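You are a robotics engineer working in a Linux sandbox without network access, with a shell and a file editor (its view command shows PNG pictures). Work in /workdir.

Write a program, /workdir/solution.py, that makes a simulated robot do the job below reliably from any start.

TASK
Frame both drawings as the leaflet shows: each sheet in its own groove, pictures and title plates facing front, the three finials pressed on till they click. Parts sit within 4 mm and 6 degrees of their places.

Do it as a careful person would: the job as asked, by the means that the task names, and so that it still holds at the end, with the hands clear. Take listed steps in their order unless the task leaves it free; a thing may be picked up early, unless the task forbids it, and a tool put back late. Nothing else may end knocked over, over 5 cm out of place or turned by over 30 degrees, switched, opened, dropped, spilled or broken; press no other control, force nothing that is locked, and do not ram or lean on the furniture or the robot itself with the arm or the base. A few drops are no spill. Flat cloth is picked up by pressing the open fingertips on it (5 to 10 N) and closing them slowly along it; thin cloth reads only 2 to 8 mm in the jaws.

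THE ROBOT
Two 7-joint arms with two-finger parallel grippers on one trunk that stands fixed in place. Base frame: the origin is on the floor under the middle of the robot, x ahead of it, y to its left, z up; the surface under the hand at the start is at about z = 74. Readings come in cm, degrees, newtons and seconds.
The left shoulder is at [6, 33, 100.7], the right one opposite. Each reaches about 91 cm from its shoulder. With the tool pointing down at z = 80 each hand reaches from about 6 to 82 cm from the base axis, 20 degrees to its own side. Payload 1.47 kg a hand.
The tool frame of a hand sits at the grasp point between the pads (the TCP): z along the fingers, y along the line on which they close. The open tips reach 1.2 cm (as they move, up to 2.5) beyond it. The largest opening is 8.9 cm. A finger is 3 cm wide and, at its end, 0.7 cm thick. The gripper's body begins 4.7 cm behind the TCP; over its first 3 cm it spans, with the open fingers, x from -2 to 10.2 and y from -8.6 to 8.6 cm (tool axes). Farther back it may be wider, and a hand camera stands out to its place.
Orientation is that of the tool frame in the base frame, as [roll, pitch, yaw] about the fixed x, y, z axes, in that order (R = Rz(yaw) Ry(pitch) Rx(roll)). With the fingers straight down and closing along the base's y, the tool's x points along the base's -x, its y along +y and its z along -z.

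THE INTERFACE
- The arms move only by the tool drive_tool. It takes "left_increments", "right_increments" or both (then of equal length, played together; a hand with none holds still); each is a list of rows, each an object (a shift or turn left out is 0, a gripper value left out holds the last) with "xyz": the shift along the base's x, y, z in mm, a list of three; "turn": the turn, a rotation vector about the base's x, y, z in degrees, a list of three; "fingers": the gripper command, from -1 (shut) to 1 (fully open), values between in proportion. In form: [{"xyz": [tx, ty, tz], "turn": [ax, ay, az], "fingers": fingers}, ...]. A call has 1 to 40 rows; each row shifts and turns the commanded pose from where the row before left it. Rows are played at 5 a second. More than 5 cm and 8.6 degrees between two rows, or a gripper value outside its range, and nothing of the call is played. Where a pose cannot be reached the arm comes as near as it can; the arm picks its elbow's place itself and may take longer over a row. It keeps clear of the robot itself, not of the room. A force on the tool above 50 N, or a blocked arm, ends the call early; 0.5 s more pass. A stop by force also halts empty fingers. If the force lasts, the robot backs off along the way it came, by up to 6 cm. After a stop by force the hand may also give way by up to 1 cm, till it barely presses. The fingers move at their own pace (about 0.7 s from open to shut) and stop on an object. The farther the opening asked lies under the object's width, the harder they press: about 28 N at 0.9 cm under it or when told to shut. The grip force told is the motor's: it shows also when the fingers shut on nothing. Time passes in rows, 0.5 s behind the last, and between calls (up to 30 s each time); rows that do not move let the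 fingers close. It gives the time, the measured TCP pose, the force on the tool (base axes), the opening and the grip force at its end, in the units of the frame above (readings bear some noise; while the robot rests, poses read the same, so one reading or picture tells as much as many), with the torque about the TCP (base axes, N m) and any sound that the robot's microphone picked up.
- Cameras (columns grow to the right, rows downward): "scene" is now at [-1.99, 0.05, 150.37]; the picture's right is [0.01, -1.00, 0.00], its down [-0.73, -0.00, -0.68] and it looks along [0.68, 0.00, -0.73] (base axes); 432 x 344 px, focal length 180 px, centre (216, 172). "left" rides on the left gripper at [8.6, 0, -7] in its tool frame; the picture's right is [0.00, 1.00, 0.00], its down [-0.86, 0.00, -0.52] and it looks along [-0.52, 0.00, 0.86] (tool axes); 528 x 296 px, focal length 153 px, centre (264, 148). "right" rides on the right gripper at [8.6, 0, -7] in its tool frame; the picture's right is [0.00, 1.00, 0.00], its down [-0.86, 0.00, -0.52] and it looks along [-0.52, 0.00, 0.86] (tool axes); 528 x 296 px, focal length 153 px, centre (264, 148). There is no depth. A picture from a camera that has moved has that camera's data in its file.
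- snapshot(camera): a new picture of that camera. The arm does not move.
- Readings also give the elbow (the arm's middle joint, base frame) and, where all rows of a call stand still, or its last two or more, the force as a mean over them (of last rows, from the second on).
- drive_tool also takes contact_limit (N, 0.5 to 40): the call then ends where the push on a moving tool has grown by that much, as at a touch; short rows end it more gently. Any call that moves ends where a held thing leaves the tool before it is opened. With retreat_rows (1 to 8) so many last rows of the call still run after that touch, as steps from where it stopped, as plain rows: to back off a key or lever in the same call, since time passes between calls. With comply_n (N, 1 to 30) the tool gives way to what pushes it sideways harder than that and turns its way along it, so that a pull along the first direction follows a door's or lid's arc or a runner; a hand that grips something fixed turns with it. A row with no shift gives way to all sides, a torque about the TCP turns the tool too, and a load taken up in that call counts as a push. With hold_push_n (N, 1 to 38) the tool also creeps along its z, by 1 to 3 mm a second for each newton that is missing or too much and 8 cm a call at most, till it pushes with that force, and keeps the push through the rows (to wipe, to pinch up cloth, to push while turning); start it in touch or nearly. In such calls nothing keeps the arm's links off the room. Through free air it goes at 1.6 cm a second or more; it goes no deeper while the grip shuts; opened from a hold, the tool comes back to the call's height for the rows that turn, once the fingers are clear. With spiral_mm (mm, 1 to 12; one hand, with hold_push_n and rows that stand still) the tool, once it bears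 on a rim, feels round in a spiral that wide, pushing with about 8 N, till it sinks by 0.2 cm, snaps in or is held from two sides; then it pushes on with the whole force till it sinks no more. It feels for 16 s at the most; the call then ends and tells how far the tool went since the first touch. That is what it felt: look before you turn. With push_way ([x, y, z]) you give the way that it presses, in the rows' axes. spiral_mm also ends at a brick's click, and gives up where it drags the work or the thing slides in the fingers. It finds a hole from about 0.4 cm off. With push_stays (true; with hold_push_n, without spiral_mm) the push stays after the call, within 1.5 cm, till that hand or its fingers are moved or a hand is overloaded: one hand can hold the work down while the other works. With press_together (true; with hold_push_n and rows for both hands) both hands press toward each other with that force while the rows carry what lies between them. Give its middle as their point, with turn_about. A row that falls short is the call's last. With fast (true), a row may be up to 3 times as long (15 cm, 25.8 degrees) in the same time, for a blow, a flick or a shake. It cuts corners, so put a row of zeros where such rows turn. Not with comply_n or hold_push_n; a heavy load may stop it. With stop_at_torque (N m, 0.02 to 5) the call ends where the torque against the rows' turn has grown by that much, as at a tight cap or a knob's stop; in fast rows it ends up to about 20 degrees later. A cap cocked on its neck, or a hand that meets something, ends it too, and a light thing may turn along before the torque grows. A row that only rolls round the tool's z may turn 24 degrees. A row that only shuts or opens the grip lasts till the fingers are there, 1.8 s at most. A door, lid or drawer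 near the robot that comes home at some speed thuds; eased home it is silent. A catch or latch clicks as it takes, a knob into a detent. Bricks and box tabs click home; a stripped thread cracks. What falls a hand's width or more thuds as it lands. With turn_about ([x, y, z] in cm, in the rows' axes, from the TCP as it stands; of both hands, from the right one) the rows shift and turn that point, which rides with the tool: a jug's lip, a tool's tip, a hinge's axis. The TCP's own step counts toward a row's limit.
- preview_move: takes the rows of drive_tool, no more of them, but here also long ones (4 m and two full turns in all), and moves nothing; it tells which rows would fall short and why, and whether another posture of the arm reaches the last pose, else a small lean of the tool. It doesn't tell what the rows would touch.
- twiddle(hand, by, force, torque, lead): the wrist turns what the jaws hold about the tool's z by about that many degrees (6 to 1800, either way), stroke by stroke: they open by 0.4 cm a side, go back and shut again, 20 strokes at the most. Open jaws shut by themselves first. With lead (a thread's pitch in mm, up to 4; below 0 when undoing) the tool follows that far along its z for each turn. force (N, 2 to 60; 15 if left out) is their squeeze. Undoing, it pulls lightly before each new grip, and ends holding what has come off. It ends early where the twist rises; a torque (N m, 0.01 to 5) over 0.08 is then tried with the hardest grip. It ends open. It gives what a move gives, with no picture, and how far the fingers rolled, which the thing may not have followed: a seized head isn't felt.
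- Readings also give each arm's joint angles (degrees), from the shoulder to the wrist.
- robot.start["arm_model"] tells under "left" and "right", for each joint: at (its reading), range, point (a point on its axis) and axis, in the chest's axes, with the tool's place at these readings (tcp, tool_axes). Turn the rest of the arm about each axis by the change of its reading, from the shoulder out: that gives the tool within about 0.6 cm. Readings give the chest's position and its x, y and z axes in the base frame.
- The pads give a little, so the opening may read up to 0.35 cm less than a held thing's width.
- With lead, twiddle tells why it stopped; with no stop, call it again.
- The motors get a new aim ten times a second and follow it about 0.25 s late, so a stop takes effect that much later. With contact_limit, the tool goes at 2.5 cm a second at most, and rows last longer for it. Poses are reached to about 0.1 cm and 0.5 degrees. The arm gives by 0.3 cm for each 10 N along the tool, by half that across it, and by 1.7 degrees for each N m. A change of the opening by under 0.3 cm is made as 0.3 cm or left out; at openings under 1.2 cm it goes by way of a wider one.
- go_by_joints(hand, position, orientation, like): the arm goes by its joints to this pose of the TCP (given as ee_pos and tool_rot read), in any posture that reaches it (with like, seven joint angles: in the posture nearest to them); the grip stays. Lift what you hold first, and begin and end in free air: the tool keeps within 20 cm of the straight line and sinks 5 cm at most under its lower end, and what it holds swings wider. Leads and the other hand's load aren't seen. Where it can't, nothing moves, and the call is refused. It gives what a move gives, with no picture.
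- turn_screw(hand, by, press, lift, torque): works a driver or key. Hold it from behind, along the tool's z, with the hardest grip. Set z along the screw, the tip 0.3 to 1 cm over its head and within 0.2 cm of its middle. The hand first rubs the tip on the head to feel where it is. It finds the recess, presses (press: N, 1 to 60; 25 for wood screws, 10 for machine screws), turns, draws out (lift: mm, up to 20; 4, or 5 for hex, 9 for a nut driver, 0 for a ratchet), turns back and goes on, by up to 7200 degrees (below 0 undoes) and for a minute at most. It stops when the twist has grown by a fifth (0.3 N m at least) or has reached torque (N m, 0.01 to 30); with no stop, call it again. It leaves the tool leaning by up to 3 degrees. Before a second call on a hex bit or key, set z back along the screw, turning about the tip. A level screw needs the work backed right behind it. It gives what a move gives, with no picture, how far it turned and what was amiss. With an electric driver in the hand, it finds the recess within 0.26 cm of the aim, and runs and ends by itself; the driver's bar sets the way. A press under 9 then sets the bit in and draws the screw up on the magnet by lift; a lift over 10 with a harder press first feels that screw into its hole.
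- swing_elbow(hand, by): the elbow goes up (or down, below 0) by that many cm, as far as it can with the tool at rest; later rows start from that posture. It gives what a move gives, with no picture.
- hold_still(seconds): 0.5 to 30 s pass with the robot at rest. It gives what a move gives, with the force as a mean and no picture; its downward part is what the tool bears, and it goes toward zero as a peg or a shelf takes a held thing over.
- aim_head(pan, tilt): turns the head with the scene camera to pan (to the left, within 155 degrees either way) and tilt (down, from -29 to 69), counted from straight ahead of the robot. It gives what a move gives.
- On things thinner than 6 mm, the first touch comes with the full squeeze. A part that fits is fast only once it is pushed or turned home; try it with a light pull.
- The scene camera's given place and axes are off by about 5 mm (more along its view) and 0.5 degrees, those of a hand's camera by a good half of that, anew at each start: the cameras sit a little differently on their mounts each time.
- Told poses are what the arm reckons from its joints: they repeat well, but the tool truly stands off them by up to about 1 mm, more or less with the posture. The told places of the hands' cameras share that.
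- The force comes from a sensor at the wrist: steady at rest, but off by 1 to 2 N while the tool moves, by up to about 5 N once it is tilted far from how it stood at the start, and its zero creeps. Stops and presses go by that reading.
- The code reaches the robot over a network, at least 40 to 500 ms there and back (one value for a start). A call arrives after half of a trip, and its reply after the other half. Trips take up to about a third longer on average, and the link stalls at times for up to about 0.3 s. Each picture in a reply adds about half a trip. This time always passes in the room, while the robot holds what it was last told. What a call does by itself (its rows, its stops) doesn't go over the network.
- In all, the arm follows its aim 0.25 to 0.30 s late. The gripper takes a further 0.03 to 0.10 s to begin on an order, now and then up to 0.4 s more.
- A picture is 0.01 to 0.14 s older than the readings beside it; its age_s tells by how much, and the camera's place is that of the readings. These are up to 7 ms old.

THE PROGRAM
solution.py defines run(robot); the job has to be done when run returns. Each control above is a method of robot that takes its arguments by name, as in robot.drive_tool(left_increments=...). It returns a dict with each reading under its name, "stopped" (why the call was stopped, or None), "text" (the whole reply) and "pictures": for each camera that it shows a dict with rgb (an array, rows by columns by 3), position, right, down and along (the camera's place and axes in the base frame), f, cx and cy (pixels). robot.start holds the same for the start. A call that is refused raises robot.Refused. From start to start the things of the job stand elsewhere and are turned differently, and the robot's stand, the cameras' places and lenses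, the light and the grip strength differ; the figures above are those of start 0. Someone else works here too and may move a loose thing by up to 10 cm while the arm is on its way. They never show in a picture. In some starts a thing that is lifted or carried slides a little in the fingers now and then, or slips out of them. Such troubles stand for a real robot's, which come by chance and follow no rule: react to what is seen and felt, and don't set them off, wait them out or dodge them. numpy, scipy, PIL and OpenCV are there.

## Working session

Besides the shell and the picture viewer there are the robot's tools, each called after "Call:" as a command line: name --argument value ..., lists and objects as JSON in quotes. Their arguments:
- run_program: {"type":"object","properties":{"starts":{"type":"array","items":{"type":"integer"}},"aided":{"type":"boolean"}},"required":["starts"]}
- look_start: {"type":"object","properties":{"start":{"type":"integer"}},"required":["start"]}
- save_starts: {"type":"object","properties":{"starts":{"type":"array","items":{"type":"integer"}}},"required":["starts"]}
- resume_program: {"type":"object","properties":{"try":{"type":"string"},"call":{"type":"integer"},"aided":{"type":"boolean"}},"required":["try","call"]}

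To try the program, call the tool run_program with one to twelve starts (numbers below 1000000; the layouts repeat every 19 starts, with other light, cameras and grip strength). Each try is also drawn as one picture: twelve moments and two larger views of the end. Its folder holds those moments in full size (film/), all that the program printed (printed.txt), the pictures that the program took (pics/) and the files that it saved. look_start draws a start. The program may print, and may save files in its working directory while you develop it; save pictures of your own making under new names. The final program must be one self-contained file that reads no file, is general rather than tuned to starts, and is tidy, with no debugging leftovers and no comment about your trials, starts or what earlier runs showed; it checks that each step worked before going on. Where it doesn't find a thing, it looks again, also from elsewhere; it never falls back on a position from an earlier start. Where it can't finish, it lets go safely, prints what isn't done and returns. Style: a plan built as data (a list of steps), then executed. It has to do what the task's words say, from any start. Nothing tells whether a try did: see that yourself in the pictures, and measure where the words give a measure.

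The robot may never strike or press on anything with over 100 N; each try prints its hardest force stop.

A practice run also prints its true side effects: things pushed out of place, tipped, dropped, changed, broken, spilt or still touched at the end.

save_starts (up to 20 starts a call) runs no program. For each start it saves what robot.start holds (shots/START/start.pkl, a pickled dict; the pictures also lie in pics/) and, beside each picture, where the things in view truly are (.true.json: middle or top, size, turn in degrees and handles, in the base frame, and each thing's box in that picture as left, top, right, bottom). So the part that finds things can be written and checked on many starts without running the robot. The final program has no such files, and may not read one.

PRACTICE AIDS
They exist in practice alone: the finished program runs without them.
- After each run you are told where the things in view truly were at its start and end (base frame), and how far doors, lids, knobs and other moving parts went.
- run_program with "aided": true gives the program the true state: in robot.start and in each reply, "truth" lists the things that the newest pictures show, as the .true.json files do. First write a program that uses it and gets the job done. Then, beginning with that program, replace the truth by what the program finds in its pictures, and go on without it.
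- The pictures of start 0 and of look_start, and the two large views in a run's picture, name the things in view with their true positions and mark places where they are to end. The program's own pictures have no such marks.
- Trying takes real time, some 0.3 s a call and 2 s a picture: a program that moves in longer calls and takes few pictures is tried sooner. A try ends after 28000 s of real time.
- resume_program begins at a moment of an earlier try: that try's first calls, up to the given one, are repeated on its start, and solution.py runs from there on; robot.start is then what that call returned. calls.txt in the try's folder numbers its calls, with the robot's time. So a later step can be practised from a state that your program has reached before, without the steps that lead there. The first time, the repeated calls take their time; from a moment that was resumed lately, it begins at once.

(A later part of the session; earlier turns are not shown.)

```bash
cd /workdir && cat src/k_fit.py
```

```text
# ---------------------------------------------------------------------------- taking and fitting parts

AWKWARD, HEAVIEST = 60, 3.0


def whereabouts(shop, part):
    """The places where a lost part may be, likeliest first, each with what carries it there. Looks about as needed."""
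    spot, home = part.last_seen[:3, 3], home_of(shop, part)
    hand = shop.hands_for(spot)[0]
    park(shop, hand)
    views = [shop.look("scene")] + overview(shop, hand, spot)
    seen = hunt(shop, part, views, spot, 26)
    if seen.merit > 0.55:
        yield seen.pose, None
    near = np.linalg.norm(home[:2, 3] - spot[:2]) < 12
    if near and len(part.shunned) < 2 and seen.merit < 0.75 and presence(shop, part, views[1:], home) > 0.5:
        yield home, shop.racks[part.side]
    if 0.4 < seen.merit <= 0.55:
        yield seen.pose, None
    for hand in shop.hands_for(spot):
        views += [view for x in (45, 68) for view in overview(shop, hand, (x, 28 * hand.sign), (0, 90))]
        seen = hunt(shop, part, views)
        if seen.merit > 0.4:
            yield seen.pose, None


def locate(shop, part):
    """Makes sure of where a part is before it is reached for."""
    if part.known and (part.carrier is not None or inspect(shop, part)):
        return
    if part.known:
        part.lose()
    for at, carrier in whereabouts(shop, part):
        part.put(at if carrier else right_way_round(shop, part, [], at, part.last_seen), carrier)
        if carrier or inspect(shop, part):
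            return
        part.place = None
    raise Blocked(f"the {part.name} is not to be found")


def seat_stance(shop, hand, part):
    return Stance(shop, hand, part, seat_of(shop, part), 0.6 * part.kind.inside, part.kind.mouth + 0.4)


def best_carry(shop, part):
    """The best way to the seat: with the hand on the part's side, or with the other one where that is awkward."""
    best = None
    for extra, hand in zip((0, 12), shop.hands_for(part.middle)):
        limit = np.inf if best is None else best.cost - extra
        if limit > 18:
            carry = plan_carry(Stance(shop, hand, part, part.pose), seat_stance(shop, hand, part), limit)
            best = best if carry is None else carry._replace(cost=carry.cost + extra)
    return best


def free_place(shop, part, hand, turn):
    """A pose in which a part, turned so, rests on the table near a hand and clear of all else; or None."""
    others, at = Obstacles(shop.things(part)), turn @ pose(-part.shape.middle)
    at = moved(at, (TABLE - underside(part.shape, at)) * Z)
    spots = [moved(at, (x, y * hand.sign, 0)) for x, y in ((38, 32), (36, 42), (36, 24), (46, 46), (32, 14))]
    return next((spot for spot in spots if others.gap(part.shape, spot) > 3.5), None)


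def stops(shop, hand, part, turns):
    """The stances in which a part, turned in these ways, may be put down."""
    places = (free_place(shop, part, hand, turn) for turn in turns)
    return [Stance(shop, hand, part, place, 1.2) for place in places if place is not None]


def by_way_of(start, places, onward, limit):
    """The best carry to one of these stances; its cost includes what `onward` tells for the rest of the way."""
    best = Carry(limit)
    for stop in places:
        first = plan_carry(start, stop, limit)
        cost = first.cost + onward(stop, limit - first.cost) if first else np.inf
        if cost < limit:
            best, limit = first._replace(cost=cost, stopover=True), cost - 8
    return best


def stopover(shop, hand, part, limit):
    """A carry to a place on the table from which the part goes to its seat at less than this cost in all; or None.
    If need be, the part is first only turned round as it lies and brought into the open."""
    start, seat = Stance(shop, hand, part, part.pose), seat_stance(shop, hand, part)
    usual, lying = stops(shop, hand, part, part.kind.stops), stops(shop, hand, part, all_round(pose(axes=part.pose[:3, :3])))
    anew = functools.cache(lambda stop: Stance(shop, hand, part, stop.at))

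    def to_seat(stop, most):
        carry = plan_carry(anew(stop), seat, min(most, AWKWARD))
        return carry.cost if carry else 2 * AWKWARD

    def to_usual(stop, most):
        direct = to_seat(stop, most - 25)
        return 25 + (direct if direct < AWKWARD else by_way_of(anew(stop), usual, to_seat, min(most - 25, 4 * AWKWARD)).cost)

    best = by_way_of(start, usual, to_seat, limit)
    if best.cost > 1.5 * AWKWARD:
        turned = by_way_of(start, [stop for stop in lying if max(apart(stop.at, part.pose)) > 5], to_usual, best.cost - 8)
        best = turned if turned.hand else best
    return best if best.hand else None


def choose_carry(shop, part):
    """The way to the seat or, where that is awkward, to a place where the part lies better; or None."""
    carry = best_carry(shop, part)
    if part.carrier is None and part.kind.holds is SHEET_HOLDS:
        raised = best_lift(shop, part, part.pose)
        if raised.cost < min(AWKWARD + 5 * len(part.shunned), np.inf if carry is None else carry.cost - 12):
            return raised
    limit = np.inf if carry is None else carry.cost
    detours = (stopover(shop, hand, part, limit) for hand in shop.hands_for(part.middle) if limit > AWKWARD)
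    return next(filter(None, detours), carry)


def confirm(shop, part, view):
    """Corrects a part's place by a view from just above it. Raises if it is no longer there."""
    if part.carrier is not None:
        anchor(shop, part.carrier, view, part.middle)
        there = presence(shop, part, [view], part.pose) > 0.3
    else:
        fit = fit_edges([(part.shape, SAME)], part.pose, [0.12, 0.12, 0.05, 0.3, 0.3, 1.0], [view], shop.things(part), pose(part.middle))
        overlap = Evidence([view], part.shape.colours[0], shop.things(part)).overlap(Placed(part.shape, fit.pose))
        there = fit.length < 3 or fit.share * max(overlap, 0.35 * COLOURS[part.shape.colours[0]].faint) > 0.15
        part.put(fit.pose)
    if not there:
        part.lose()
        raise Trouble(f"the {part.name} is not where it was")


def take(shop, part, carry):
    """Grips a part and lifts it out."""
    hand, hold = carry.hand, carry.hold
    grip, way = inverse(part.pose) @ carry.take, way_out(carry.take)
    part.shunned.append((hand, carry.take))
    travel(shop, hand, above(shop, hand, carry.take, hold.opening, way), hold.opening, [at_height(carry.leave, carry.take[2, 3] + 10)])
    confirm(shop, part, shop.look(hand.side))
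    goal = part.pose @ grip
    hover = moved(goal, (between(goal, hand.aim)[0] @ way - 1.2) * way)
    hand.move(*map(hand.chain.within_reach, stations(hand.aim, hover, pace=1.0)), rest=1)
    unladen = hand.force
    descent = [*map(hand.chain.within_reach, stations(hand.aim, goal, pace=0.5)[:-1]), goal]
    hand.move(*map(hand.corrected, descent), contact_limit=5)
    if hand.pose[2, 3] < goal[2, 3] + 0.35:
        if part.shape.flat and abs(part.pose[2, 1]) > 0.95:
            hand.nudge(-0.8 * Z, pace=0.12, contact_limit=1.5)
            hand.move(hand.aim @ shift(z=tip_reach(hold.opening) - tip_reach(hold.width)))
        missed = untwist(inverse(hand.pose) @ goal) * (1, 0, 1, 0, 1, 0)
        hand.fingers(0)
        if abs(hand.opening - hold.width) < min(0.4, 0.6 * hold.width):
            part.take_up(carry, twist(missed) @ inverse(grip))
            hand.nudge(2.0 * way, pace=0.7)
            if hand.force[2] > unladen[2] - HEAVIEST:
                return
            hand.nudge(-2.0 * way, pace=0.4, contact_limit=10)
        hand.fingers(hold.opening)
    part.lose()
    hand.move(above(shop, hand, goal, hold.opening, way))
    raise Trouble(f"the {part.name} could not be gripped")


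def check_grip(hand, part):
    if hand.opening < 0.12:
        raise Slipped(f"the {hand.side} hand lost the {part.name}")


def measure(shop, hand, part):
    """Looks at the frame and at how the part sits in the fingers; tells whether it is the right way round."""
    check_grip(hand, part)
    mouth = apply(seat_of(shop, part), (part.kind.mouth + part.shape.low[2]) * Z)
    views = [shop.look(hand.side)]
    anchor(shop, shop.plinth, views[0], mouth)
    if part.shape.radius > 8 and part.kind is not TOP_RAIL:
        scene = shop.look("scene")
        fit = refit(shop, shop.plinth, [scene], shop.plinth.pose, [0.15, 0.15, 0.15, 0.02, 0.02, 0.02], pose(mouth))
        if fit.share > 0.5:
            scene.camera.offset = inverse(scene.told) @ shop.plinth.pose @ inverse(fit.pose) @ scene.pose
            views.append(scene)
    others, pieces = shop.things(part), [(part.shape, SAME)]
    pads = frame(hand.pose[:3, 3], way_out(hand.pose), hand.pose[:3, 0])
    fits = [(fit_edges(pieces, moved(hand.pose @ part.gripped, -slide * Z), part.doubt, views, others, pads), slide)
            for slide in np.arange(0, 3, 0.4)]
    wariness = fits[0][0].length * 0.035
    fit, slide = max(fits, key=lambda pair: pair[0].support - 0.35 * pair[0].length
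                     - wariness * (abs(pair[1] - part.slide) + 1.5 * (pair[1] != part.slide)))
    if fit.share > 0.3:
        part.put(fit.pose, hand)
        part.slide = slide
    if part.strayed and part.faced:
        part.put(right_way_round(shop, part, views, part.pose, part.pose), hand)
    return apart(part.place, part.gripped)[1] < 90


def aim_over_seat(shop, hand, part, height, offset=(0, 0), tilt=SAME):
    """The pose to tell the hand so that its part stands this high over the seat."""
    seat = seat_of(shop, part)
    target = min((seat @ turn for turn in part.kind.alike), key=lambda at: apart(at, part.pose)[1])
    return hand.corrected(moved(target @ tilt, seat[:3, :3] @ (*offset, height)) @ inverse(part.place))


def height_over_seat(shop, part):
    return (inverse(seat_of(shop, part)) @ part.pose)[2, 3]


def lowest_height(shop, hand, part):
    """How near to its seat the part can be brought before the fingers meet something."""
    obstacles = shop.obstacles(hand, part)
    return next((z for z in np.arange(-0.8, part.kind.mouth, 0.1)
                 if obstacles.gap(gripper(round(hand.opening, 1)), aim_over_seat(shop, hand, part, z)) > 0.1), part.kind.mouth)


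def hover_over_seat(shop, hand, part):
    """Where the hand holds its part to look at it and at its seat. The rail is held in front, or it would hide the pins."""
    carry = part.carry
    leave = min(seat_stance(shop, hand, part).tools(carry.hold), key=lambda tool: apart(tool, carry.leave)[1], default=carry.leave)
    aside = -4.5 * shop.plinth.pose[:3, 1] * (part.kind is TOP_RAIL)
    return above(shop, hand, moved(leave, aside + (part.kind.mouth + SLIDE - 2.0) * Z), carry.hold.opening)


def caught(shop, hand, free):
    """Whether the held part is fast from two sides: then it is in its seat, and has slid further in the fingers than it seemed."""
    start, pushes = hand.aim, []
    for way in np.outer((1, -1), shop.plinth.pose[:3, 1]):
        hand.move(moved(start, 0.4 * way), pace=0.2, rest=1)
        pushes.append((free - hand.force) @ way)
    hand.move(start)
    return min(pushes) > 1.0


def insert(shop, hand, part):
    """Lowers the held part into its seat; where it meets a rim, tries beside that spot."""
    kind, free = part.kind, hand.force
    if kind is TOP_RAIL:
        hand.move(aim_over_seat(shop, hand, part, height_over_seat(shop, part)))
    hand.move(aim_over_seat(shop, hand, part, kind.mouth + 1.0), pace=1.0, contact_limit=5)
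    for count in range(24):
        if count == 12:
            part.doubt = np.maximum(part.doubt, (0.12, 0, 0, 0, min(10 / part.shape.radius, 3.0), 0))
        if count % 6 == 0:
            hand.move(rest=1)
            measure(shop, hand, part)
        offset = 0.6 * np.sqrt(count) * heading(137.5 * count)[:2] * kind.play
        floor = lowest_height(shop, hand, part)
        hand.move(aim_over_seat(shop, hand, part, kind.mouth + 0.35, offset), pace=1.0, rest=1)
        first = max(floor, kind.mouth - 1.2)
        met = hand.move(aim_over_seat(shop, hand, part, first, offset), pace=0.2, contact_limit=3.5)
        if not met and first > floor:
            hand.nudge((floor - first) * Z, pace=0.5 if first - floor > 2 else 0.2, contact_limit=6)
        check_grip(hand, part)
        if height_over_seat(shop, part) < kind.inside:
            return
        stop = hand.aim
        hand.nudge((kind.mouth + 0.5 - height_over_seat(shop, part)) * Z, pace=1.0)
        if count % 6 == 2 and kind.holds is not SHEET_HOLDS and caught(shop, hand, free):
            hand.move(stop, pace=0.2, contact_limit=3)
            return
    raise Trouble(f"the {part.name} does not go in")


def insert_plate(shop, hand, part):
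    """Puts a plate in corner first: the corner feels for the slot and slides to its end, and the plate tilts down after it."""
    seat, mouth = seat_of(shop, part), part.kind.mouth
    way = np.sign(apply(inverse(seat), hand.chain.points[0])[0])
    corner = shift(way * part.shape.high[0], 0, part.shape.low[2])
    tilt = corner @ spin(Y, 7 * way) @ inverse(corner)

    def poke(height, across):
        hand.move(moved(hand.aim, 0.3 * Z), aim_over_seat(shop, hand, part, height, (-0.45 * way, across), tilt), pace=1.0, rest=1)
        hand.nudge(-1.3 * Z, pace=0.12, contact_limit=2.1)
        check_grip(hand, part)
        return height_over_seat(shop, part) - tilt[2, 3]

    for _ in range(3):
        hand.move(aim_over_seat(shop, hand, part, mouth + 1.0), pace=1.0, rest=1, contact_limit=5)
        measure(shop, hand, part)
        rim = poke(mouth + 0.7, -0.6)
        if any(poke(rim + 0.3, across) < rim - 0.3 for across in sorted(np.linspace(-0.4, 0.4, 11), key=abs)):
            hand.move(moved(hand.aim, 0.1 * Z), rest=1)
            hand.nudge(way * seat[:3, 0], pace=0.05, contact_limit=2.1)
            if not hand.move(hand.aim @ part.place @ inverse(tilt) @ inverse(part.place), pace=0.3, contact_limit=5):
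                hand.nudge(min(lowest_height(shop, hand, part) - height_over_seat(shop, part), -0.1) * Z, pace=0.2, contact_limit=4)
                if height_over_seat(shop, part) < rim - 0.4:
                    return
        hand.nudge(Z, pace=1.0)
    raise Trouble(f"the {part.name} does not go in")


def let_go(hand, opening):
    hand.fingers(opening)
    hand.nudge(1.5 * way_out(hand.aim), pace=0.7)


def withdraw(shop, hand, opening):
    hand.move(above(shop, hand, hand.aim, opening, way_out(hand.aim)), rest=1)


def set_down(shop, hand, part, goal):
    """Lowers the held part onto the table, with the hand near the given pose."""
    opening = part.carry.hold.opening
    travel(shop, hand, above(shop, hand, moved(goal, 1.5 * Z), opening))
    hand.move(hand.corrected(moved(goal, -0.5 * Z)), pace=0.25, contact_limit=3)
    check_grip(hand, part)
    part.put(goal @ part.place)
    let_go(hand, opening)
    withdraw(shop, hand, opening)


def put_aside(shop, hand, part):
    """Puts the held part down in the way that suits the grip best."""
    hold, best = part.carry.hold._replace(tool=inverse(part.place)), Grasp(np.inf, None)
    for cost, turns in ((0, part.kind.stops), (25, [pose(axes=part.pose[:3, :3])])):
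        for stop in stops(shop, hand, part, turns):
            grasp = stop.grasp(hold)
            if cost + grasp.cost <= best.cost:
                best = Grasp(cost + grasp.cost, stop.at @ hold.tool if grasp.tool is None else grasp.tool)
    if best.tool is None:
        raise Trouble(f"there is no room to put the {part.name} down")
    set_down(shop, hand, part, best.tool)


def check_seated(shop, hand, part):
    view = shop.look(hand.side)
    anchor(shop, shop.plinth, view, part.middle)
    if presence(shop, part, [view], part.pose) < 0.3:
        part.lose()
        raise Trouble(f"the {part.name} is not in its place")


def deliver(shop, hand, part):
    """Takes the held part to its seat, or to the place where it is to be taken anew."""
    part.shunned.clear()
    if part.carry.stopover:
        set_down(shop, hand, part, part.carry.leave)
        return
    travel(shop, hand, hover_over_seat(shop, hand, part))
    if not measure(shop, hand, part):
        put_aside(shop, hand, part)
        return
    (insert_plate if part.kind.name == "plate" else insert)(shop, hand, part)
    part.place, part.carrier = part.seat, shop.plinth
    let_go(hand, part.carry.hold.opening)
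    check_seated(shop, hand, part)
    withdraw(shop, hand, part.carry.hold.opening)


def fit_part(shop, name):
    """Takes a part from where it is and puts it into its seat."""
    part = shop.parts[name]
    for _ in range(7):
        if not part.held:
            locate(shop, part)
            if part.carrier is shop.plinth:
                return
            carry = choose_carry(shop, part)
            if carry is not None:
                (take if carry.lift is None else raise_sheet)(shop, part, carry)
            elif part.carrier is None and (part.shape.flat or part.put_off):
                drag(shop, part)
            else:
                part.put_off = True
                raise Blocked(f"the {name} cannot be taken as it lies")
        if part.held:
            deliver(shop, part.carrier, part)
    if part.carrier is not shop.plinth:
        raise Trouble(f"the {name} does not come to lie well")


def press_finial(shop, name):
    """Presses a finial down with the shut fingertips till it clicks."""
    fit_part(shop, name)
    part = shop.parts[name]
    top = apply(part.pose, FINIAL.high[2] * Z)
    hand = shop.hands_for(top + 3 * SIGNS[part.side] * Y)[0]
    touch = pointing_down(top + tip_reach(0) * Z, bearing(top - hand.chain.points[0]))
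    travel(shop, hand, above(shop, hand, touch, 3.0), 3.0)
    check_seated(shop, hand, part)
    touch = pose(apply(part.pose, FINIAL.high[2] * Z) + tip_reach(0) * Z, touch[:3, :3])
    hand.move(moved(touch, 1.2 * Z), opening=0.0, rest=3)
    free = hand.force
    shop.link.heard("snap")
    hand.move(moved(touch, -0.6 * Z), pace=0.2, contact_limit=3)
    start, clicked = hand.pose, False
    for _ in range(16):
        clicked, push = shop.link.heard("snap"), (hand.force - free)[2]
        if clicked or push > 46.5 or hand.pose[2, 3] < touch[2, 3] - 1.5:
            break
        drift = (start[:3, 3] - hand.pose[:3, 3]) * (1, 1, 0)
        hand.nudge(drift - np.clip((48 - push) * 0.04, 0.1, 0.4) * Z, pace=0.12, rest=1)
    hand.move(moved(start, 0.5 * Z), pace=0.7)
    hand.move(above(shop, hand, start, 0.0))
    if not clicked:
        raise Trouble(f"the {name} did not click")
```

```bash
cd /workdir && grep -l Traceback runs/0[6-8]*/log.txt 2>/dev/null; cat src/l_sheets.py
```

```text
runs/060_start75/log.txt
runs/061_start75/log.txt
runs/070_start97/log.txt


# ---------------------------------------------------------------------------- parts that cannot be gripped as they lie

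FINGERTIP, FINGER_GIVE, BITE, RAISED, STAND_OFF, JUT, FAR = 0.7, 0.35, 1.5, 70.0, 2.5, 3.0, 68.0

# path: tool poses from free air to the grip
Lift = namedtuple("Lift", "path opening hold pried")


class Edge:
    """The top edge of a lying sheet. It is raised about the hinge: a frame on the lower face at the
    sheet's foot, with z toward the top and y out of the upper face. The tool may be skewed in the plane of its pads."""

    def __init__(self, at, aside, camera, skew=0):
        self.at, self.camera, self.skew = at, camera, skew
        self.hinge = at @ (SAME if at[2, 1] > 0 else HALF_TURN) @ shift(aside, -SHEET_THICKNESS / 2)
        self.slope = np.degrees(np.arctan2(self.hinge[2, 2], self.hinge[2, 1]))

    def tool(self, slope, pitch, depth, gap, opening, above=0.0):
        """The tool at a pitch, with the edge at a slope, `depth` inside the fingertips and `gap` over the lower pad."""
        corner = self.hinge @ spin(X, self.slope - slope) @ shift(0, above, SHEET_HEIGHT)
        lead = 1.5 * abs(np.sin(np.radians(self.skew)))
        tips = corner @ spin(X, slope - pitch) @ spin(Y, 180) @ shift(0, opening / 2 - gap, depth - lead)
        return tips @ spin(Y, self.skew) @ shift(z=-tip_reach(opening)) @ self.camera

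    def pinching(self, slope, pitch, depth, opening):
        return self.tool(slope, pitch, depth, (opening - SHEET_THICKNESS) / 2, opening)

    def ending(self, path, slope, depth, opening, pried=False):
        grip = self.pinching(slope, slope, depth, opening)
        raised = self.hinge @ spin(X, self.slope - slope) @ inverse(self.hinge) @ self.at
        return Lift(path + [grip], opening, Hold(inverse(raised) @ grip, SHEET_THICKNESS, 2.2, 0), pried)

    def scoop(self, pitch, depth, opening=3.0):
        """An edge that is off the ground is pinched askew, and comes in line with the pads as it is raised."""
        hook = [self.tool(self.slope, pitch, inside, 0.3, opening) for inside in (depth - 3.5, depth)]
        arc = [self.pinching(slope, pitch, depth, opening) for slope in np.linspace(self.slope, pitch, 8)[1:-1]]
        return self.ending(hook + arc, pitch, depth, opening)

    def pry(self, away, aside, opening=4.0):
        """A flat sheet, its top so far away and aside, is pushed square against a rack and up with the back of one finger,
        and sinks onto the other."""
        def pushing(slope, depth=0.0, beyond=0.0):
            pitch = np.interp(slope, (10, 80), (90, 55))
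            return self.tool(slope, pitch, depth, opening + FINGERTIP + beyond, opening, SHEET_THICKNESS / 2)

        path = [moved(pushing(0, depth, away + 1.5), aside) for depth in (-2.5, 0)]
        path += [pushing(slope) for slope in np.linspace(0, 80, 33)]
        return self.ending(path + [moved(path[-1], 0.6 * Z)], RAISED, BITE, opening, True)


def rack_sides(shop):
    """The poses of a sheet that lies on the table with its foot against the middle of a side of a rack."""
    return [levelled(rack.pose, TABLE + SHEET_THICKNESS / 2) @ spin(Z, 90 * quarter) @ frame(rack.shape.high[quarter % 2] * X, X, Y)
            for rack in shop.racks.values() for quarter in range(4)]


def facing_like(at, other):
    return at if at[2, 1] * other[2, 1] > 0 else at @ HALF_TURN


def lies_flat(part, at):
    return part.kind.holds is SHEET_HOLDS and apply(at, part.shape.corners)[:, 2].max() < TABLE + 0.9


def lifts(shop, part, lying):
    """The ways to raise a sheet that lies at a pose, each with what speaks against it."""
    for at, camera in itertools.product(ways_up(part, lying), (SAME, HALF_TURN)):
        if lies_flat(part, at):
            for side in rack_sides(shop):
                along, _, away = apply(inverse(side) @ at, SHEET_HEIGHT * Z) - SHEET_HEIGHT * Z
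                aside = SHEET_HEIGHT * at[:3, 2] @ side[:3, 0]
                if abs(along - aside) < 9.5 and -0.5 < away < 2 * STAND_OFF and at[:3, 2] @ side[:3, 2] > 0.98:
                    yield 0, Edge(facing_like(side @ shift(along - aside), at), 0, camera).pry(away, aside * side[:3, 0])
        elif -0.05 < at[2, 2] < 0.8 and abs(at[2, 0]) < 0.2:
            for aside, skew, pitch, depth in itertools.product(both_ways(0, 2.5), both_ways(0, 18, 35), (55, 45, 35), (1.2, 0.8)):
                edge = Edge(at, aside, camera, skew)
                if pitch > edge.slope:
                    yield 3 * abs(aside) + 0.3 * abs(skew) + 0.3 * abs(42 - pitch) + 15 * (1.2 - depth), edge.scoop(pitch, depth)


def effort_along(hand, lift, obstacles):
    """What speaks against the path of a lift; infinite where the gripper has no room or the arm fails."""
    marks = lift.path[:2] + lift.path[2:-1:len(lift.path) // 8] + lift.path[-1:]
    if any(lean(tool) > MOST_LEAN or not hand.chain.reaches(tool, 3.0) for tool in marks):
        return np.inf
    gaps = []
    for tool in marks + [moved(marks[0], z * Z) for z in RISES[1:]]:
        gaps.append(obstacles.gap(gripper(lift.opening), tool))
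        if gaps[-1] < 0.1:
            return np.inf
    ends = [(joints, hand.chain.follow(marks, joints)) for joints in postures(hand, marks[0], obstacles)]
    return min((max(strain(first), strain(last)) for first, last in ends if last is not None), default=np.inf) + 3 / np.mean(gaps)


def best_lift(shop, part, lying):
    """The best way to raise a sheet that lies at a pose and to carry it to its seat."""
    best = Carry(np.inf)
    for hand in shop.hands.values():
        seat = seat_stance(shop, hand, part)
        for cost, lift in sorted(lifts(shop, part, lying), key=lambda pair: pair[0]):
            if cost < best.cost:
                cost += part.failures(hand, lift.path[-1]) + effort_along(hand, lift, seat.obstacles)
            if cost < best.cost and cost + seat.grasp(lift.hold).cost < best.cost:
                grasp = seat.grasp(lift.hold)
                best = Carry(cost + grasp.cost, hand, lift.hold, lift.path[-1], grasp.tool, lift=lift)
    return best


def pry_up(hand, path):
    """Sets the fingertip on the table, pushes the sheet against the rack, lifts its edge and grips that. Begins anew
    where the finger comes up without the edge."""
    way = unit(between(path[2], path[-1])[0] * (1, 1, 0))
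    for give in (0.3, 0.2, 0.4, 0.3):
        hand.move(path[0], rest=3)
        free = hand.force
        if not hand.move(hand.corrected(moved(path[1], -0.6 * Z)), pace=0.2, contact_limit=1.5):
            hand.nudge(0.7 * Z, rest=1)
        told = [hand.corrected(moved(tool, between(path[1], hand.pose)[0] * Z + give * way)) for tool in path]
        if hand.move(*[moved(tool, -0.1 * Z) for tool in told[1:3]], *told[2:5], pace=0.4, rest=3, contact_limit=8):
            hand.nudge(1.0 * Z)
        elif (free - hand.force) @ way > 0.7:
            if not hand.move(*told[5:-1], pace=1.0, rest=3, contact_limit=12):
                hand.move(told[-1], pace=0.8, contact_limit=6)
                hand.fingers(0)
            return


def hook_up(hand, path):
    """Slips a finger under the sheet's edge, pinches that and raises it."""
    hand.move(path[0], rest=1)
    if not hand.move(hand.corrected(path[1]), pace=0.4, rest=1, contact_limit=5):
        told = [*map(hand.corrected, path)]
        hand.fingers(0)
        hand.move(*told[2:], moved(told[-1], 0.4 * Z), pace=1.0, rest=2, contact_limit=8)


def raise_sheet(shop, part, carry):
    """Raises the top edge of a lying sheet and grips it."""
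    hand, lift, path = carry.hand, carry.lift, carry.lift.path
    part.shunned.append((hand, path[-1]))
    travel(shop, hand, above(shop, hand, moved(path[0], -3 * Z), lift.opening), lift.opening, path[1::8] + path[-1:])
    (pry_up if lift.pried else hook_up)(hand, path)
    if abs(hand.opening - SHEET_THICKNESS) > 0.18:
        hand.move(above(shop, hand, hand.aim, lift.opening), opening=lift.opening, pace=0.7)
        raise Trouble(f"the {part.name} could not be raised")
    part.take_up(carry, inverse(carry.hold.tool), 0.3, 2.5)
    part.gripped = shift(z=-0.4) @ part.place
    hand.nudge(2.0 * Z, pace=0.7)


def rack_under(shop, part):
    """The rack on which a sheet lies, wholly or in part; or None."""
    if part.kind.holds is SHEET_HOLDS and abs(part.pose[2, 1]) > 0.9 and TABLE + 0.8 < part.middle[2] < RACK_TOP + 0.7:
        return next((rack for rack in shop.racks.values() if Obstacles([rack.placed]).gap(part.shape, part.pose) < 0.4), None)
    return None


def courses_to_edge(shop, part, rack=None):
    """The best ways to where a flat sheet can be raised, each with what speaks against it: on a rack, till its top
    juts out; on the table, till its foot is near a rack."""
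    floor, away = Floor(shop, part, rack, 0.1), JUT - SHEET_HEIGHT if rack else STAND_OFF
    goals = [floor.state(facing_like(side @ shift(along, 0, away), at) @ inverse(at) @ part.pose)
             for side in rack_sides(shop) for along in both_ways(0, 4, 7) for at in ways_up(part, part.pose)]
    best = np.inf
    for length, course in floor.courses([goal for goal in goals if floor.room(goal) > 1.0]):
        if 0.3 * length > best + 12:
            break
        cost = 0.3 * length + best_lift(shop, part, course[-1]).cost
        best = min(best, cost)
        yield cost, course


def straight_courses(shop, part, rack=None):
    """The straight ways on which a part comes to have more room, on a rack or else on the table, each with what
    speaks against it."""
    floor, others = Floor(shop, part, rack, 1.0), Obstacles(shop.things(part, rack))
    least = min(others.gap(part.shape, part.pose), 0) - 0.2
    wanted = np.clip(floor.room(floor.state(part.pose)) + 0.5, *((0.3, None) if rack else (None, 3)))
    for way in map(heading, bearing(max(part.pose[:3, :3].T, key=lambda axis: np.hypot(*axis[:2]))) + np.arange(0, 360, 15)):
        course = [moved(part.pose, step * way) for step in range(32)]
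        course = list(itertools.takewhile(lambda at: others.gap(part.shape, at) > least, course))
        rooms = [floor.room(floor.state(at)) for at in course]
        ends = [(steps + 10 * max(3 - room, 0) + max(part.middle[0] + steps * way[0] - FAR, 0), steps)
                for steps, room in enumerate(rooms) if steps >= 4 and room >= wanted]
        if ends:
            yield min(ends)[0], course[:min(ends)[1] + 1]


def courses_onto(shop, part, rack):
    """The straight ways for a sheet further onto a rack, if it can be brought to be raised from there."""
    courses, lying = sorted(straight_courses(shop, part, rack), key=lambda pair: pair[0]), part.pose
    if courses:
        middle = np.r_[apply(courses[0][1][-1], part.shape.middle)[:2], RACK_TOP + SHEET_THICKNESS / 2]
        part.put(frame(middle, unit(lying[:3, 2] * (1, 1, 0)), lying[:3, 0] * (1, 1, 0)) @ pose(-part.shape.middle))
        courses *= any(cost < np.inf for cost, _ in courses_to_edge(shop, part, rack))
        part.put(lying)
    return courses


def edges_of(part):
    """For each edge of a flat part, the step from its middle to the edge and the edge's direction."""
    (across, up), (width, height) = part.pose[:3, ::2][:, :2].T, (part.shape.high - part.shape.low)[::2]
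    return [(end * size / 2 * axis, other) for axis, other, size in ((across, up, width), (up, across, height)) for end in (-1, 1)]


def fingertips_at(spot, side, tilt, opening, way=None):
    """The tool pose with the lowest corners of the fingertips on a spot or, given a way, a little short of it."""
    tool = pointing_down((0, 0, 0), side, tilt)
    tips = apply(tool, corners((-1.5, 1.5), both_ways(opening / 2 + FINGERTIP), [tip_reach(opening)]))
    low = tips[tips[:, 2] < tips[:, 2].min() + 0.1].mean(axis=0)
    return moved(tool, spot - low - (0 if way is None else (((tips - low) @ way).max() + 0.8) * way))


def pushing_holds(shop, part, way):
    """Ways to set the fingertips behind the edge of a flat part that trails as it moves along a way."""
    out, along = min(edges_of(part), key=lambda edge: edge[0] @ way / np.linalg.norm(edge[0]))
    ahead, spot, itself = unit(-out * (1, 1, 0)), part.middle + out, Obstacles([part.placed])
    ground = shop.ground(circle(*spot - 1.5 * ahead, 1.0))[:, 2].max() + 0.1
    styles = [(0.0, (90, -90), 6), (0.0, (0, 180), 10)]
    if abs(along[2]) < 0.3 and part.shape.radius > 8:
        styles.append((6.0, (0, 180), 0))
    for (opening, sides, cost), z, tilt in itertools.product(styles, {ground, max(ground, spot[2] - 1)}, both_ways(0, 15, 30)):
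        for side in sides:
            tool = fingertips_at(np.r_[spot[:2], z], bearing(ahead) + side, tilt, opening, ahead)
            if ahead @ way > 0.9 and z < spot[2] + 0.05 and min(itself.gap(gripper(opening), moved(tool, rise * Z)) for rise in RISES) > 0.2:
                yield Hold(inverse(part.pose) @ tool, 0.0, opening, cost + 0.2 * abs(tilt) + 2 * (z - ground) + 150 * (1 - ahead @ way))


def pressing_holds(part, course):
    """Ways to press on a part. A sheet is pressed with the corners of the open fingertips, best at its high end and
    where they stay on it as they creep; anything else with the shut fingertips."""
    size, back = part.shape.high - part.shape.low, inverse(part.pose)
    if part.kind.holds is not SHEET_HOLDS:
        for share, side, tilt in itertools.product(both_ways(0.05, 0.22), range(0, 360, 30), both_ways(8, 30, 45)):
            spot = part.middle + share * size.max() * part.pose[:3, size.argmax()] + size.min() / 2 * Z
            spot -= part.shape.flat * tilt / 60 * heading(side)
            yield Hold(back @ fingertips_at(spot, side, tilt, 0.0), size.min(), 0.0, 20 + 20 * abs(share) + 0.1 * abs(tilt))
        return
    for (out, along), share, opening in itertools.product(edges_of(part), (0.2, 0.55, 0.87), (FULL_OPENING, 5.0)):
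        spots = apply(back, part.middle + share * out + np.outer((-1, 1), along) * (opening + FINGERTIP) / 2)
        if abs(part.pose[2, 1]) > 0.8 and abs(along[2]) < 0.1 and part.shape.distance(spots).max() < 0:
            steps = np.array([apply(inverse(a) @ b, spots) - spots for a, b in zip(course, course[1:])])
            crept = spots + 1.5 * steps / np.linalg.norm(steps + 1e-6, axis=2, keepdims=True) * (1, 0, 1)
            cost = 25 + 30 * (part.shape.distance(crept) > 0).mean() + 2 * (FULL_OPENING - opening)
            cost += 6 * (part.middle[2] - TABLE) - 8 * share * out[2]
            for side, tilt in itertools.product((0, 180), both_ways(8, 25)):
                tool = fingertips_at(part.middle + share * out + size.min() / 2 * Z, bearing(out) + side, tilt, opening)
                yield Hold(back @ tool, size.min(), opening, cost + 0.3 * abs(tilt))


def backed(rack, hold, course):
    """Whether the fingertips stay over the rack as they press."""
    spots = apply(inverse(rack.pose), [apply(at @ hold.tool, tip_reach(hold.opening) * Z) for at in course])
    return rack.shape.distance(spots * (1, 1, 0) - 0.8 * Z).max() < -0.5


def tipping(shop, part):
    """The shove that draws the top edge of a leaning sheet over its foot, as one tips a book."""
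    up = max((out for out, _ in edges_of(part)), key=lambda out: out[2])
    course = [moved(part.pose, step) for step in np.linspace(0, -2 * up * (1, 1, 0), 12)]
    tools = [pointing_down(part.middle + up + tip_reach(0) * Z, bearing(up) + side) for side in range(0, 360, 45)]
    return best_shove(shop, part, course, [Hold(inverse(part.pose) @ moved(tool, 0.3 * Z), SHEET_THICKNESS, 0.0, 0) for tool in tools])


def slides(shop, part):
    """The kinds of courses for a part, best first, each with the rack that they lead over."""
    rack, tries = rack_under(shop, part), len(part.shunned)
    if lies_flat(part, part.pose):
        floor = Floor(shop, part)
        if floor.room(floor.state(part.pose)) < (0.7 if tries % 3 == 2 else -1.2):
            yield straight_courses, None
        yield courses_to_edge, None
    if rack and abs(part.pose[2, 1]) > 0.995 and tries < 10:
        yield courses_to_edge, rack
    if rack and tries < 8:
        yield courses_onto, rack
    yield straight_courses, None


def best_slide(shop, part):
    """How best to shift a part: a lying sheet to where it can be raised, a leaning one upright, or else into the open."""
    best = Shove(np.inf)
    if part.kind.holds is SHEET_HOLDS and 0.15 < abs(part.pose[2, 1]) < 0.45 and len(part.shunned) < 4:
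        best = tipping(shop, part)
    for courses, rack in slides(shop, part):
        if best.hand is not None:
            break
        for cost, course in sorted(courses(shop, part, rack), key=lambda pair: pair[0]):
            if cost < best.cost:
                touches = [hold for hold in pressing_holds(part, course) if not rack or backed(rack, hold, course)]
                if part.shape.flat and courses is not courses_to_edge:
                    touches += pushing_holds(shop, part, unit(between(course[0], course[-1])[0]))
                shove = best_shove(shop, part, course, touches, best.cost - cost)
                best = best if shove.hand is None else shove._replace(cost=shove.cost + cost)
    return best


def drag(shop, part):
    """Slides a part under the fingertips or before them."""
    _, hand, hold, course = best_slide(shop, part)
    if hand is None:
        raise Blocked(f"the {part.name} cannot be moved as it lies")
    tools, pressed = [at @ hold.tool for at in (*course, blend(*course[-2:], 1 + FINGER_GIVE))], hold.width > 0
    part.shunned.append((hand, tools[0]))
    travel(shop, hand, above(shop, hand, tools[0], hold.opening), hold.opening, tools[::4])
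    touched = hand.move(hand.corrected(moved(tools[0], -(2.0 if pressed else 0.5) * Z)), pace=0.3, contact_limit=1.5)
    with contextlib.suppress(Slipped):
        if pressed:
            hand.move(*[at_height(tool, hand.aim[2, 3]) for tool in tools[:1] * 3 + tools], pace=0.8, hold_push_n=5, push_way=[0, 0, -1])
            hand.aim = hand.pose
        else:
            hand.nudge((0.1 if touched else 0.5) * Z, rest=1)
            hand.nudge(between(tools[0], tools[-1])[0], pace=0.5, contact_limit=3.5)
        hand.nudge(1.5 * Z)
    part.put(course[-1])
    hand.move(above(shop, hand, hand.aim, hold.opening))
```

```bash
cd /workdir && for r in 060_start75 061_start75 070_start97; do echo "== $r"; grep -A14 Traceback runs/$r/log.txt | tail -7 | cut -c1-170; done
```

```text
== 060_start75
    ok=_attempt(shop,step); _log('DONE' if ok else 'FAILED',step.words)
  File "solution.py", line 2487, in attempt
    step.action(shop, *step.arguments)
    ~~~~~~~~~~~^^^^^^^^^^^^^^^^^^^^^^^
  File "solution.py", line 2617, in _once
    try: _exp(shop,name)
         ~~~~^^^^^^^^^^^
== 061_start75
    ok=_attempt(shop,step); _log('DONE' if ok else 'FAILED',step.words)
  File "solution.py", line 2487, in attempt
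    step.action(shop, *step.arguments)
    ~~~~~~~~~~~^^^^^^^^^^^^^^^^^^^^^^^
  File "solution.py", line 2617, in _once
    try: _exp(shop,name)
         ~~~~^^^^^^^^^^^
== 070_start97
    ok=_attempt(shop,step); _log('DONE' if ok else 'FAILED',step.words)
  File "solution.py", line 2579, in attempt
    step.action(shop, *step.arguments)
    ~~~~~~~~~~~^^^^^^^^^^^^^^^^^^^^^^^
  File "solution.py", line 2709, in _once
    try: _exp(shop,name)
         ~~~~^^^^^^^^^^^
```

```bash
cd /workdir && python3 - <<'E'
import glob,re,numpy as np
F=[]
for f in sorted(glob.glob('runs/0[5-8]*/log.txt')):
    L=open(f).read().splitlines()
    for i,l in enumerate(L):
        if 'snap' in l and l.startswith('   c'):
            m=re.search(r'F \[([^\]]*)\] op (\S+)',L[i-1]); m2=re.search(r'F \[([^\]]*)\] op (\S+)',l)
            if m and m2: F.append((float(m.group(1).split()[2]),float(m2.group(1).split()[2]),float(m2.group(2)),f.split('/')[1]))
a=np.array([x[:3] for x in F]); print(len(a),'force before click pct',np.percentile(a[:,0],[0,5,25,50,75,95,100]).round(1),'after',np.percentile(a[:,1],[0,5,50,95,100]).round(1),'max opening',a[:,2].max())
print([x for x in F if x[0]<5][:10])
E
grep -h "did not click" runs/0[5-8]*/printed.txt | sort | uniq -c
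```

```text
225 force before click pct [ 5.4 10.5 12.6 17.3 21.1 23.6 26.2] after [ 9.8 14.5 21.6 28.1 30.7] max opening 0.0
[]
```

```bash
cd /workdir && cat src/[a-z]_*.py > solution.py && python3 -m py_compile solution.py && cp solution.py old/clean_086.py && grep -n "open(\|pickle\|truth\|_log\|TODO" solution.py; grep -c "" solution.py; grep -n "^ *#" solution.py | grep -v -- "-----"
```

```text
2664
433:# Each shape has its origin where it bears on what carries it; its front is its -y side.
575:# A material's ranges of warmth and of greenness, and how much its lightness and warmth count as greenness.
576:# The faint ones hardly differ from the table.
940:# alike: turns of the shape that change nothing
941:# rests: the ways in which it can stand or lie; stops: the ways in which it may be put down to be taken anew
942:# mouth: its height over its seat as it first enters; inside: the height under which it is safely in
943:# play: how far it may be off in x and y as it enters
944:# doubt: how far it may seem to be off in the fingers: along and about the pads' level line, their normal and their steepest line
2268:# path: tool poses from free air to the grip
```

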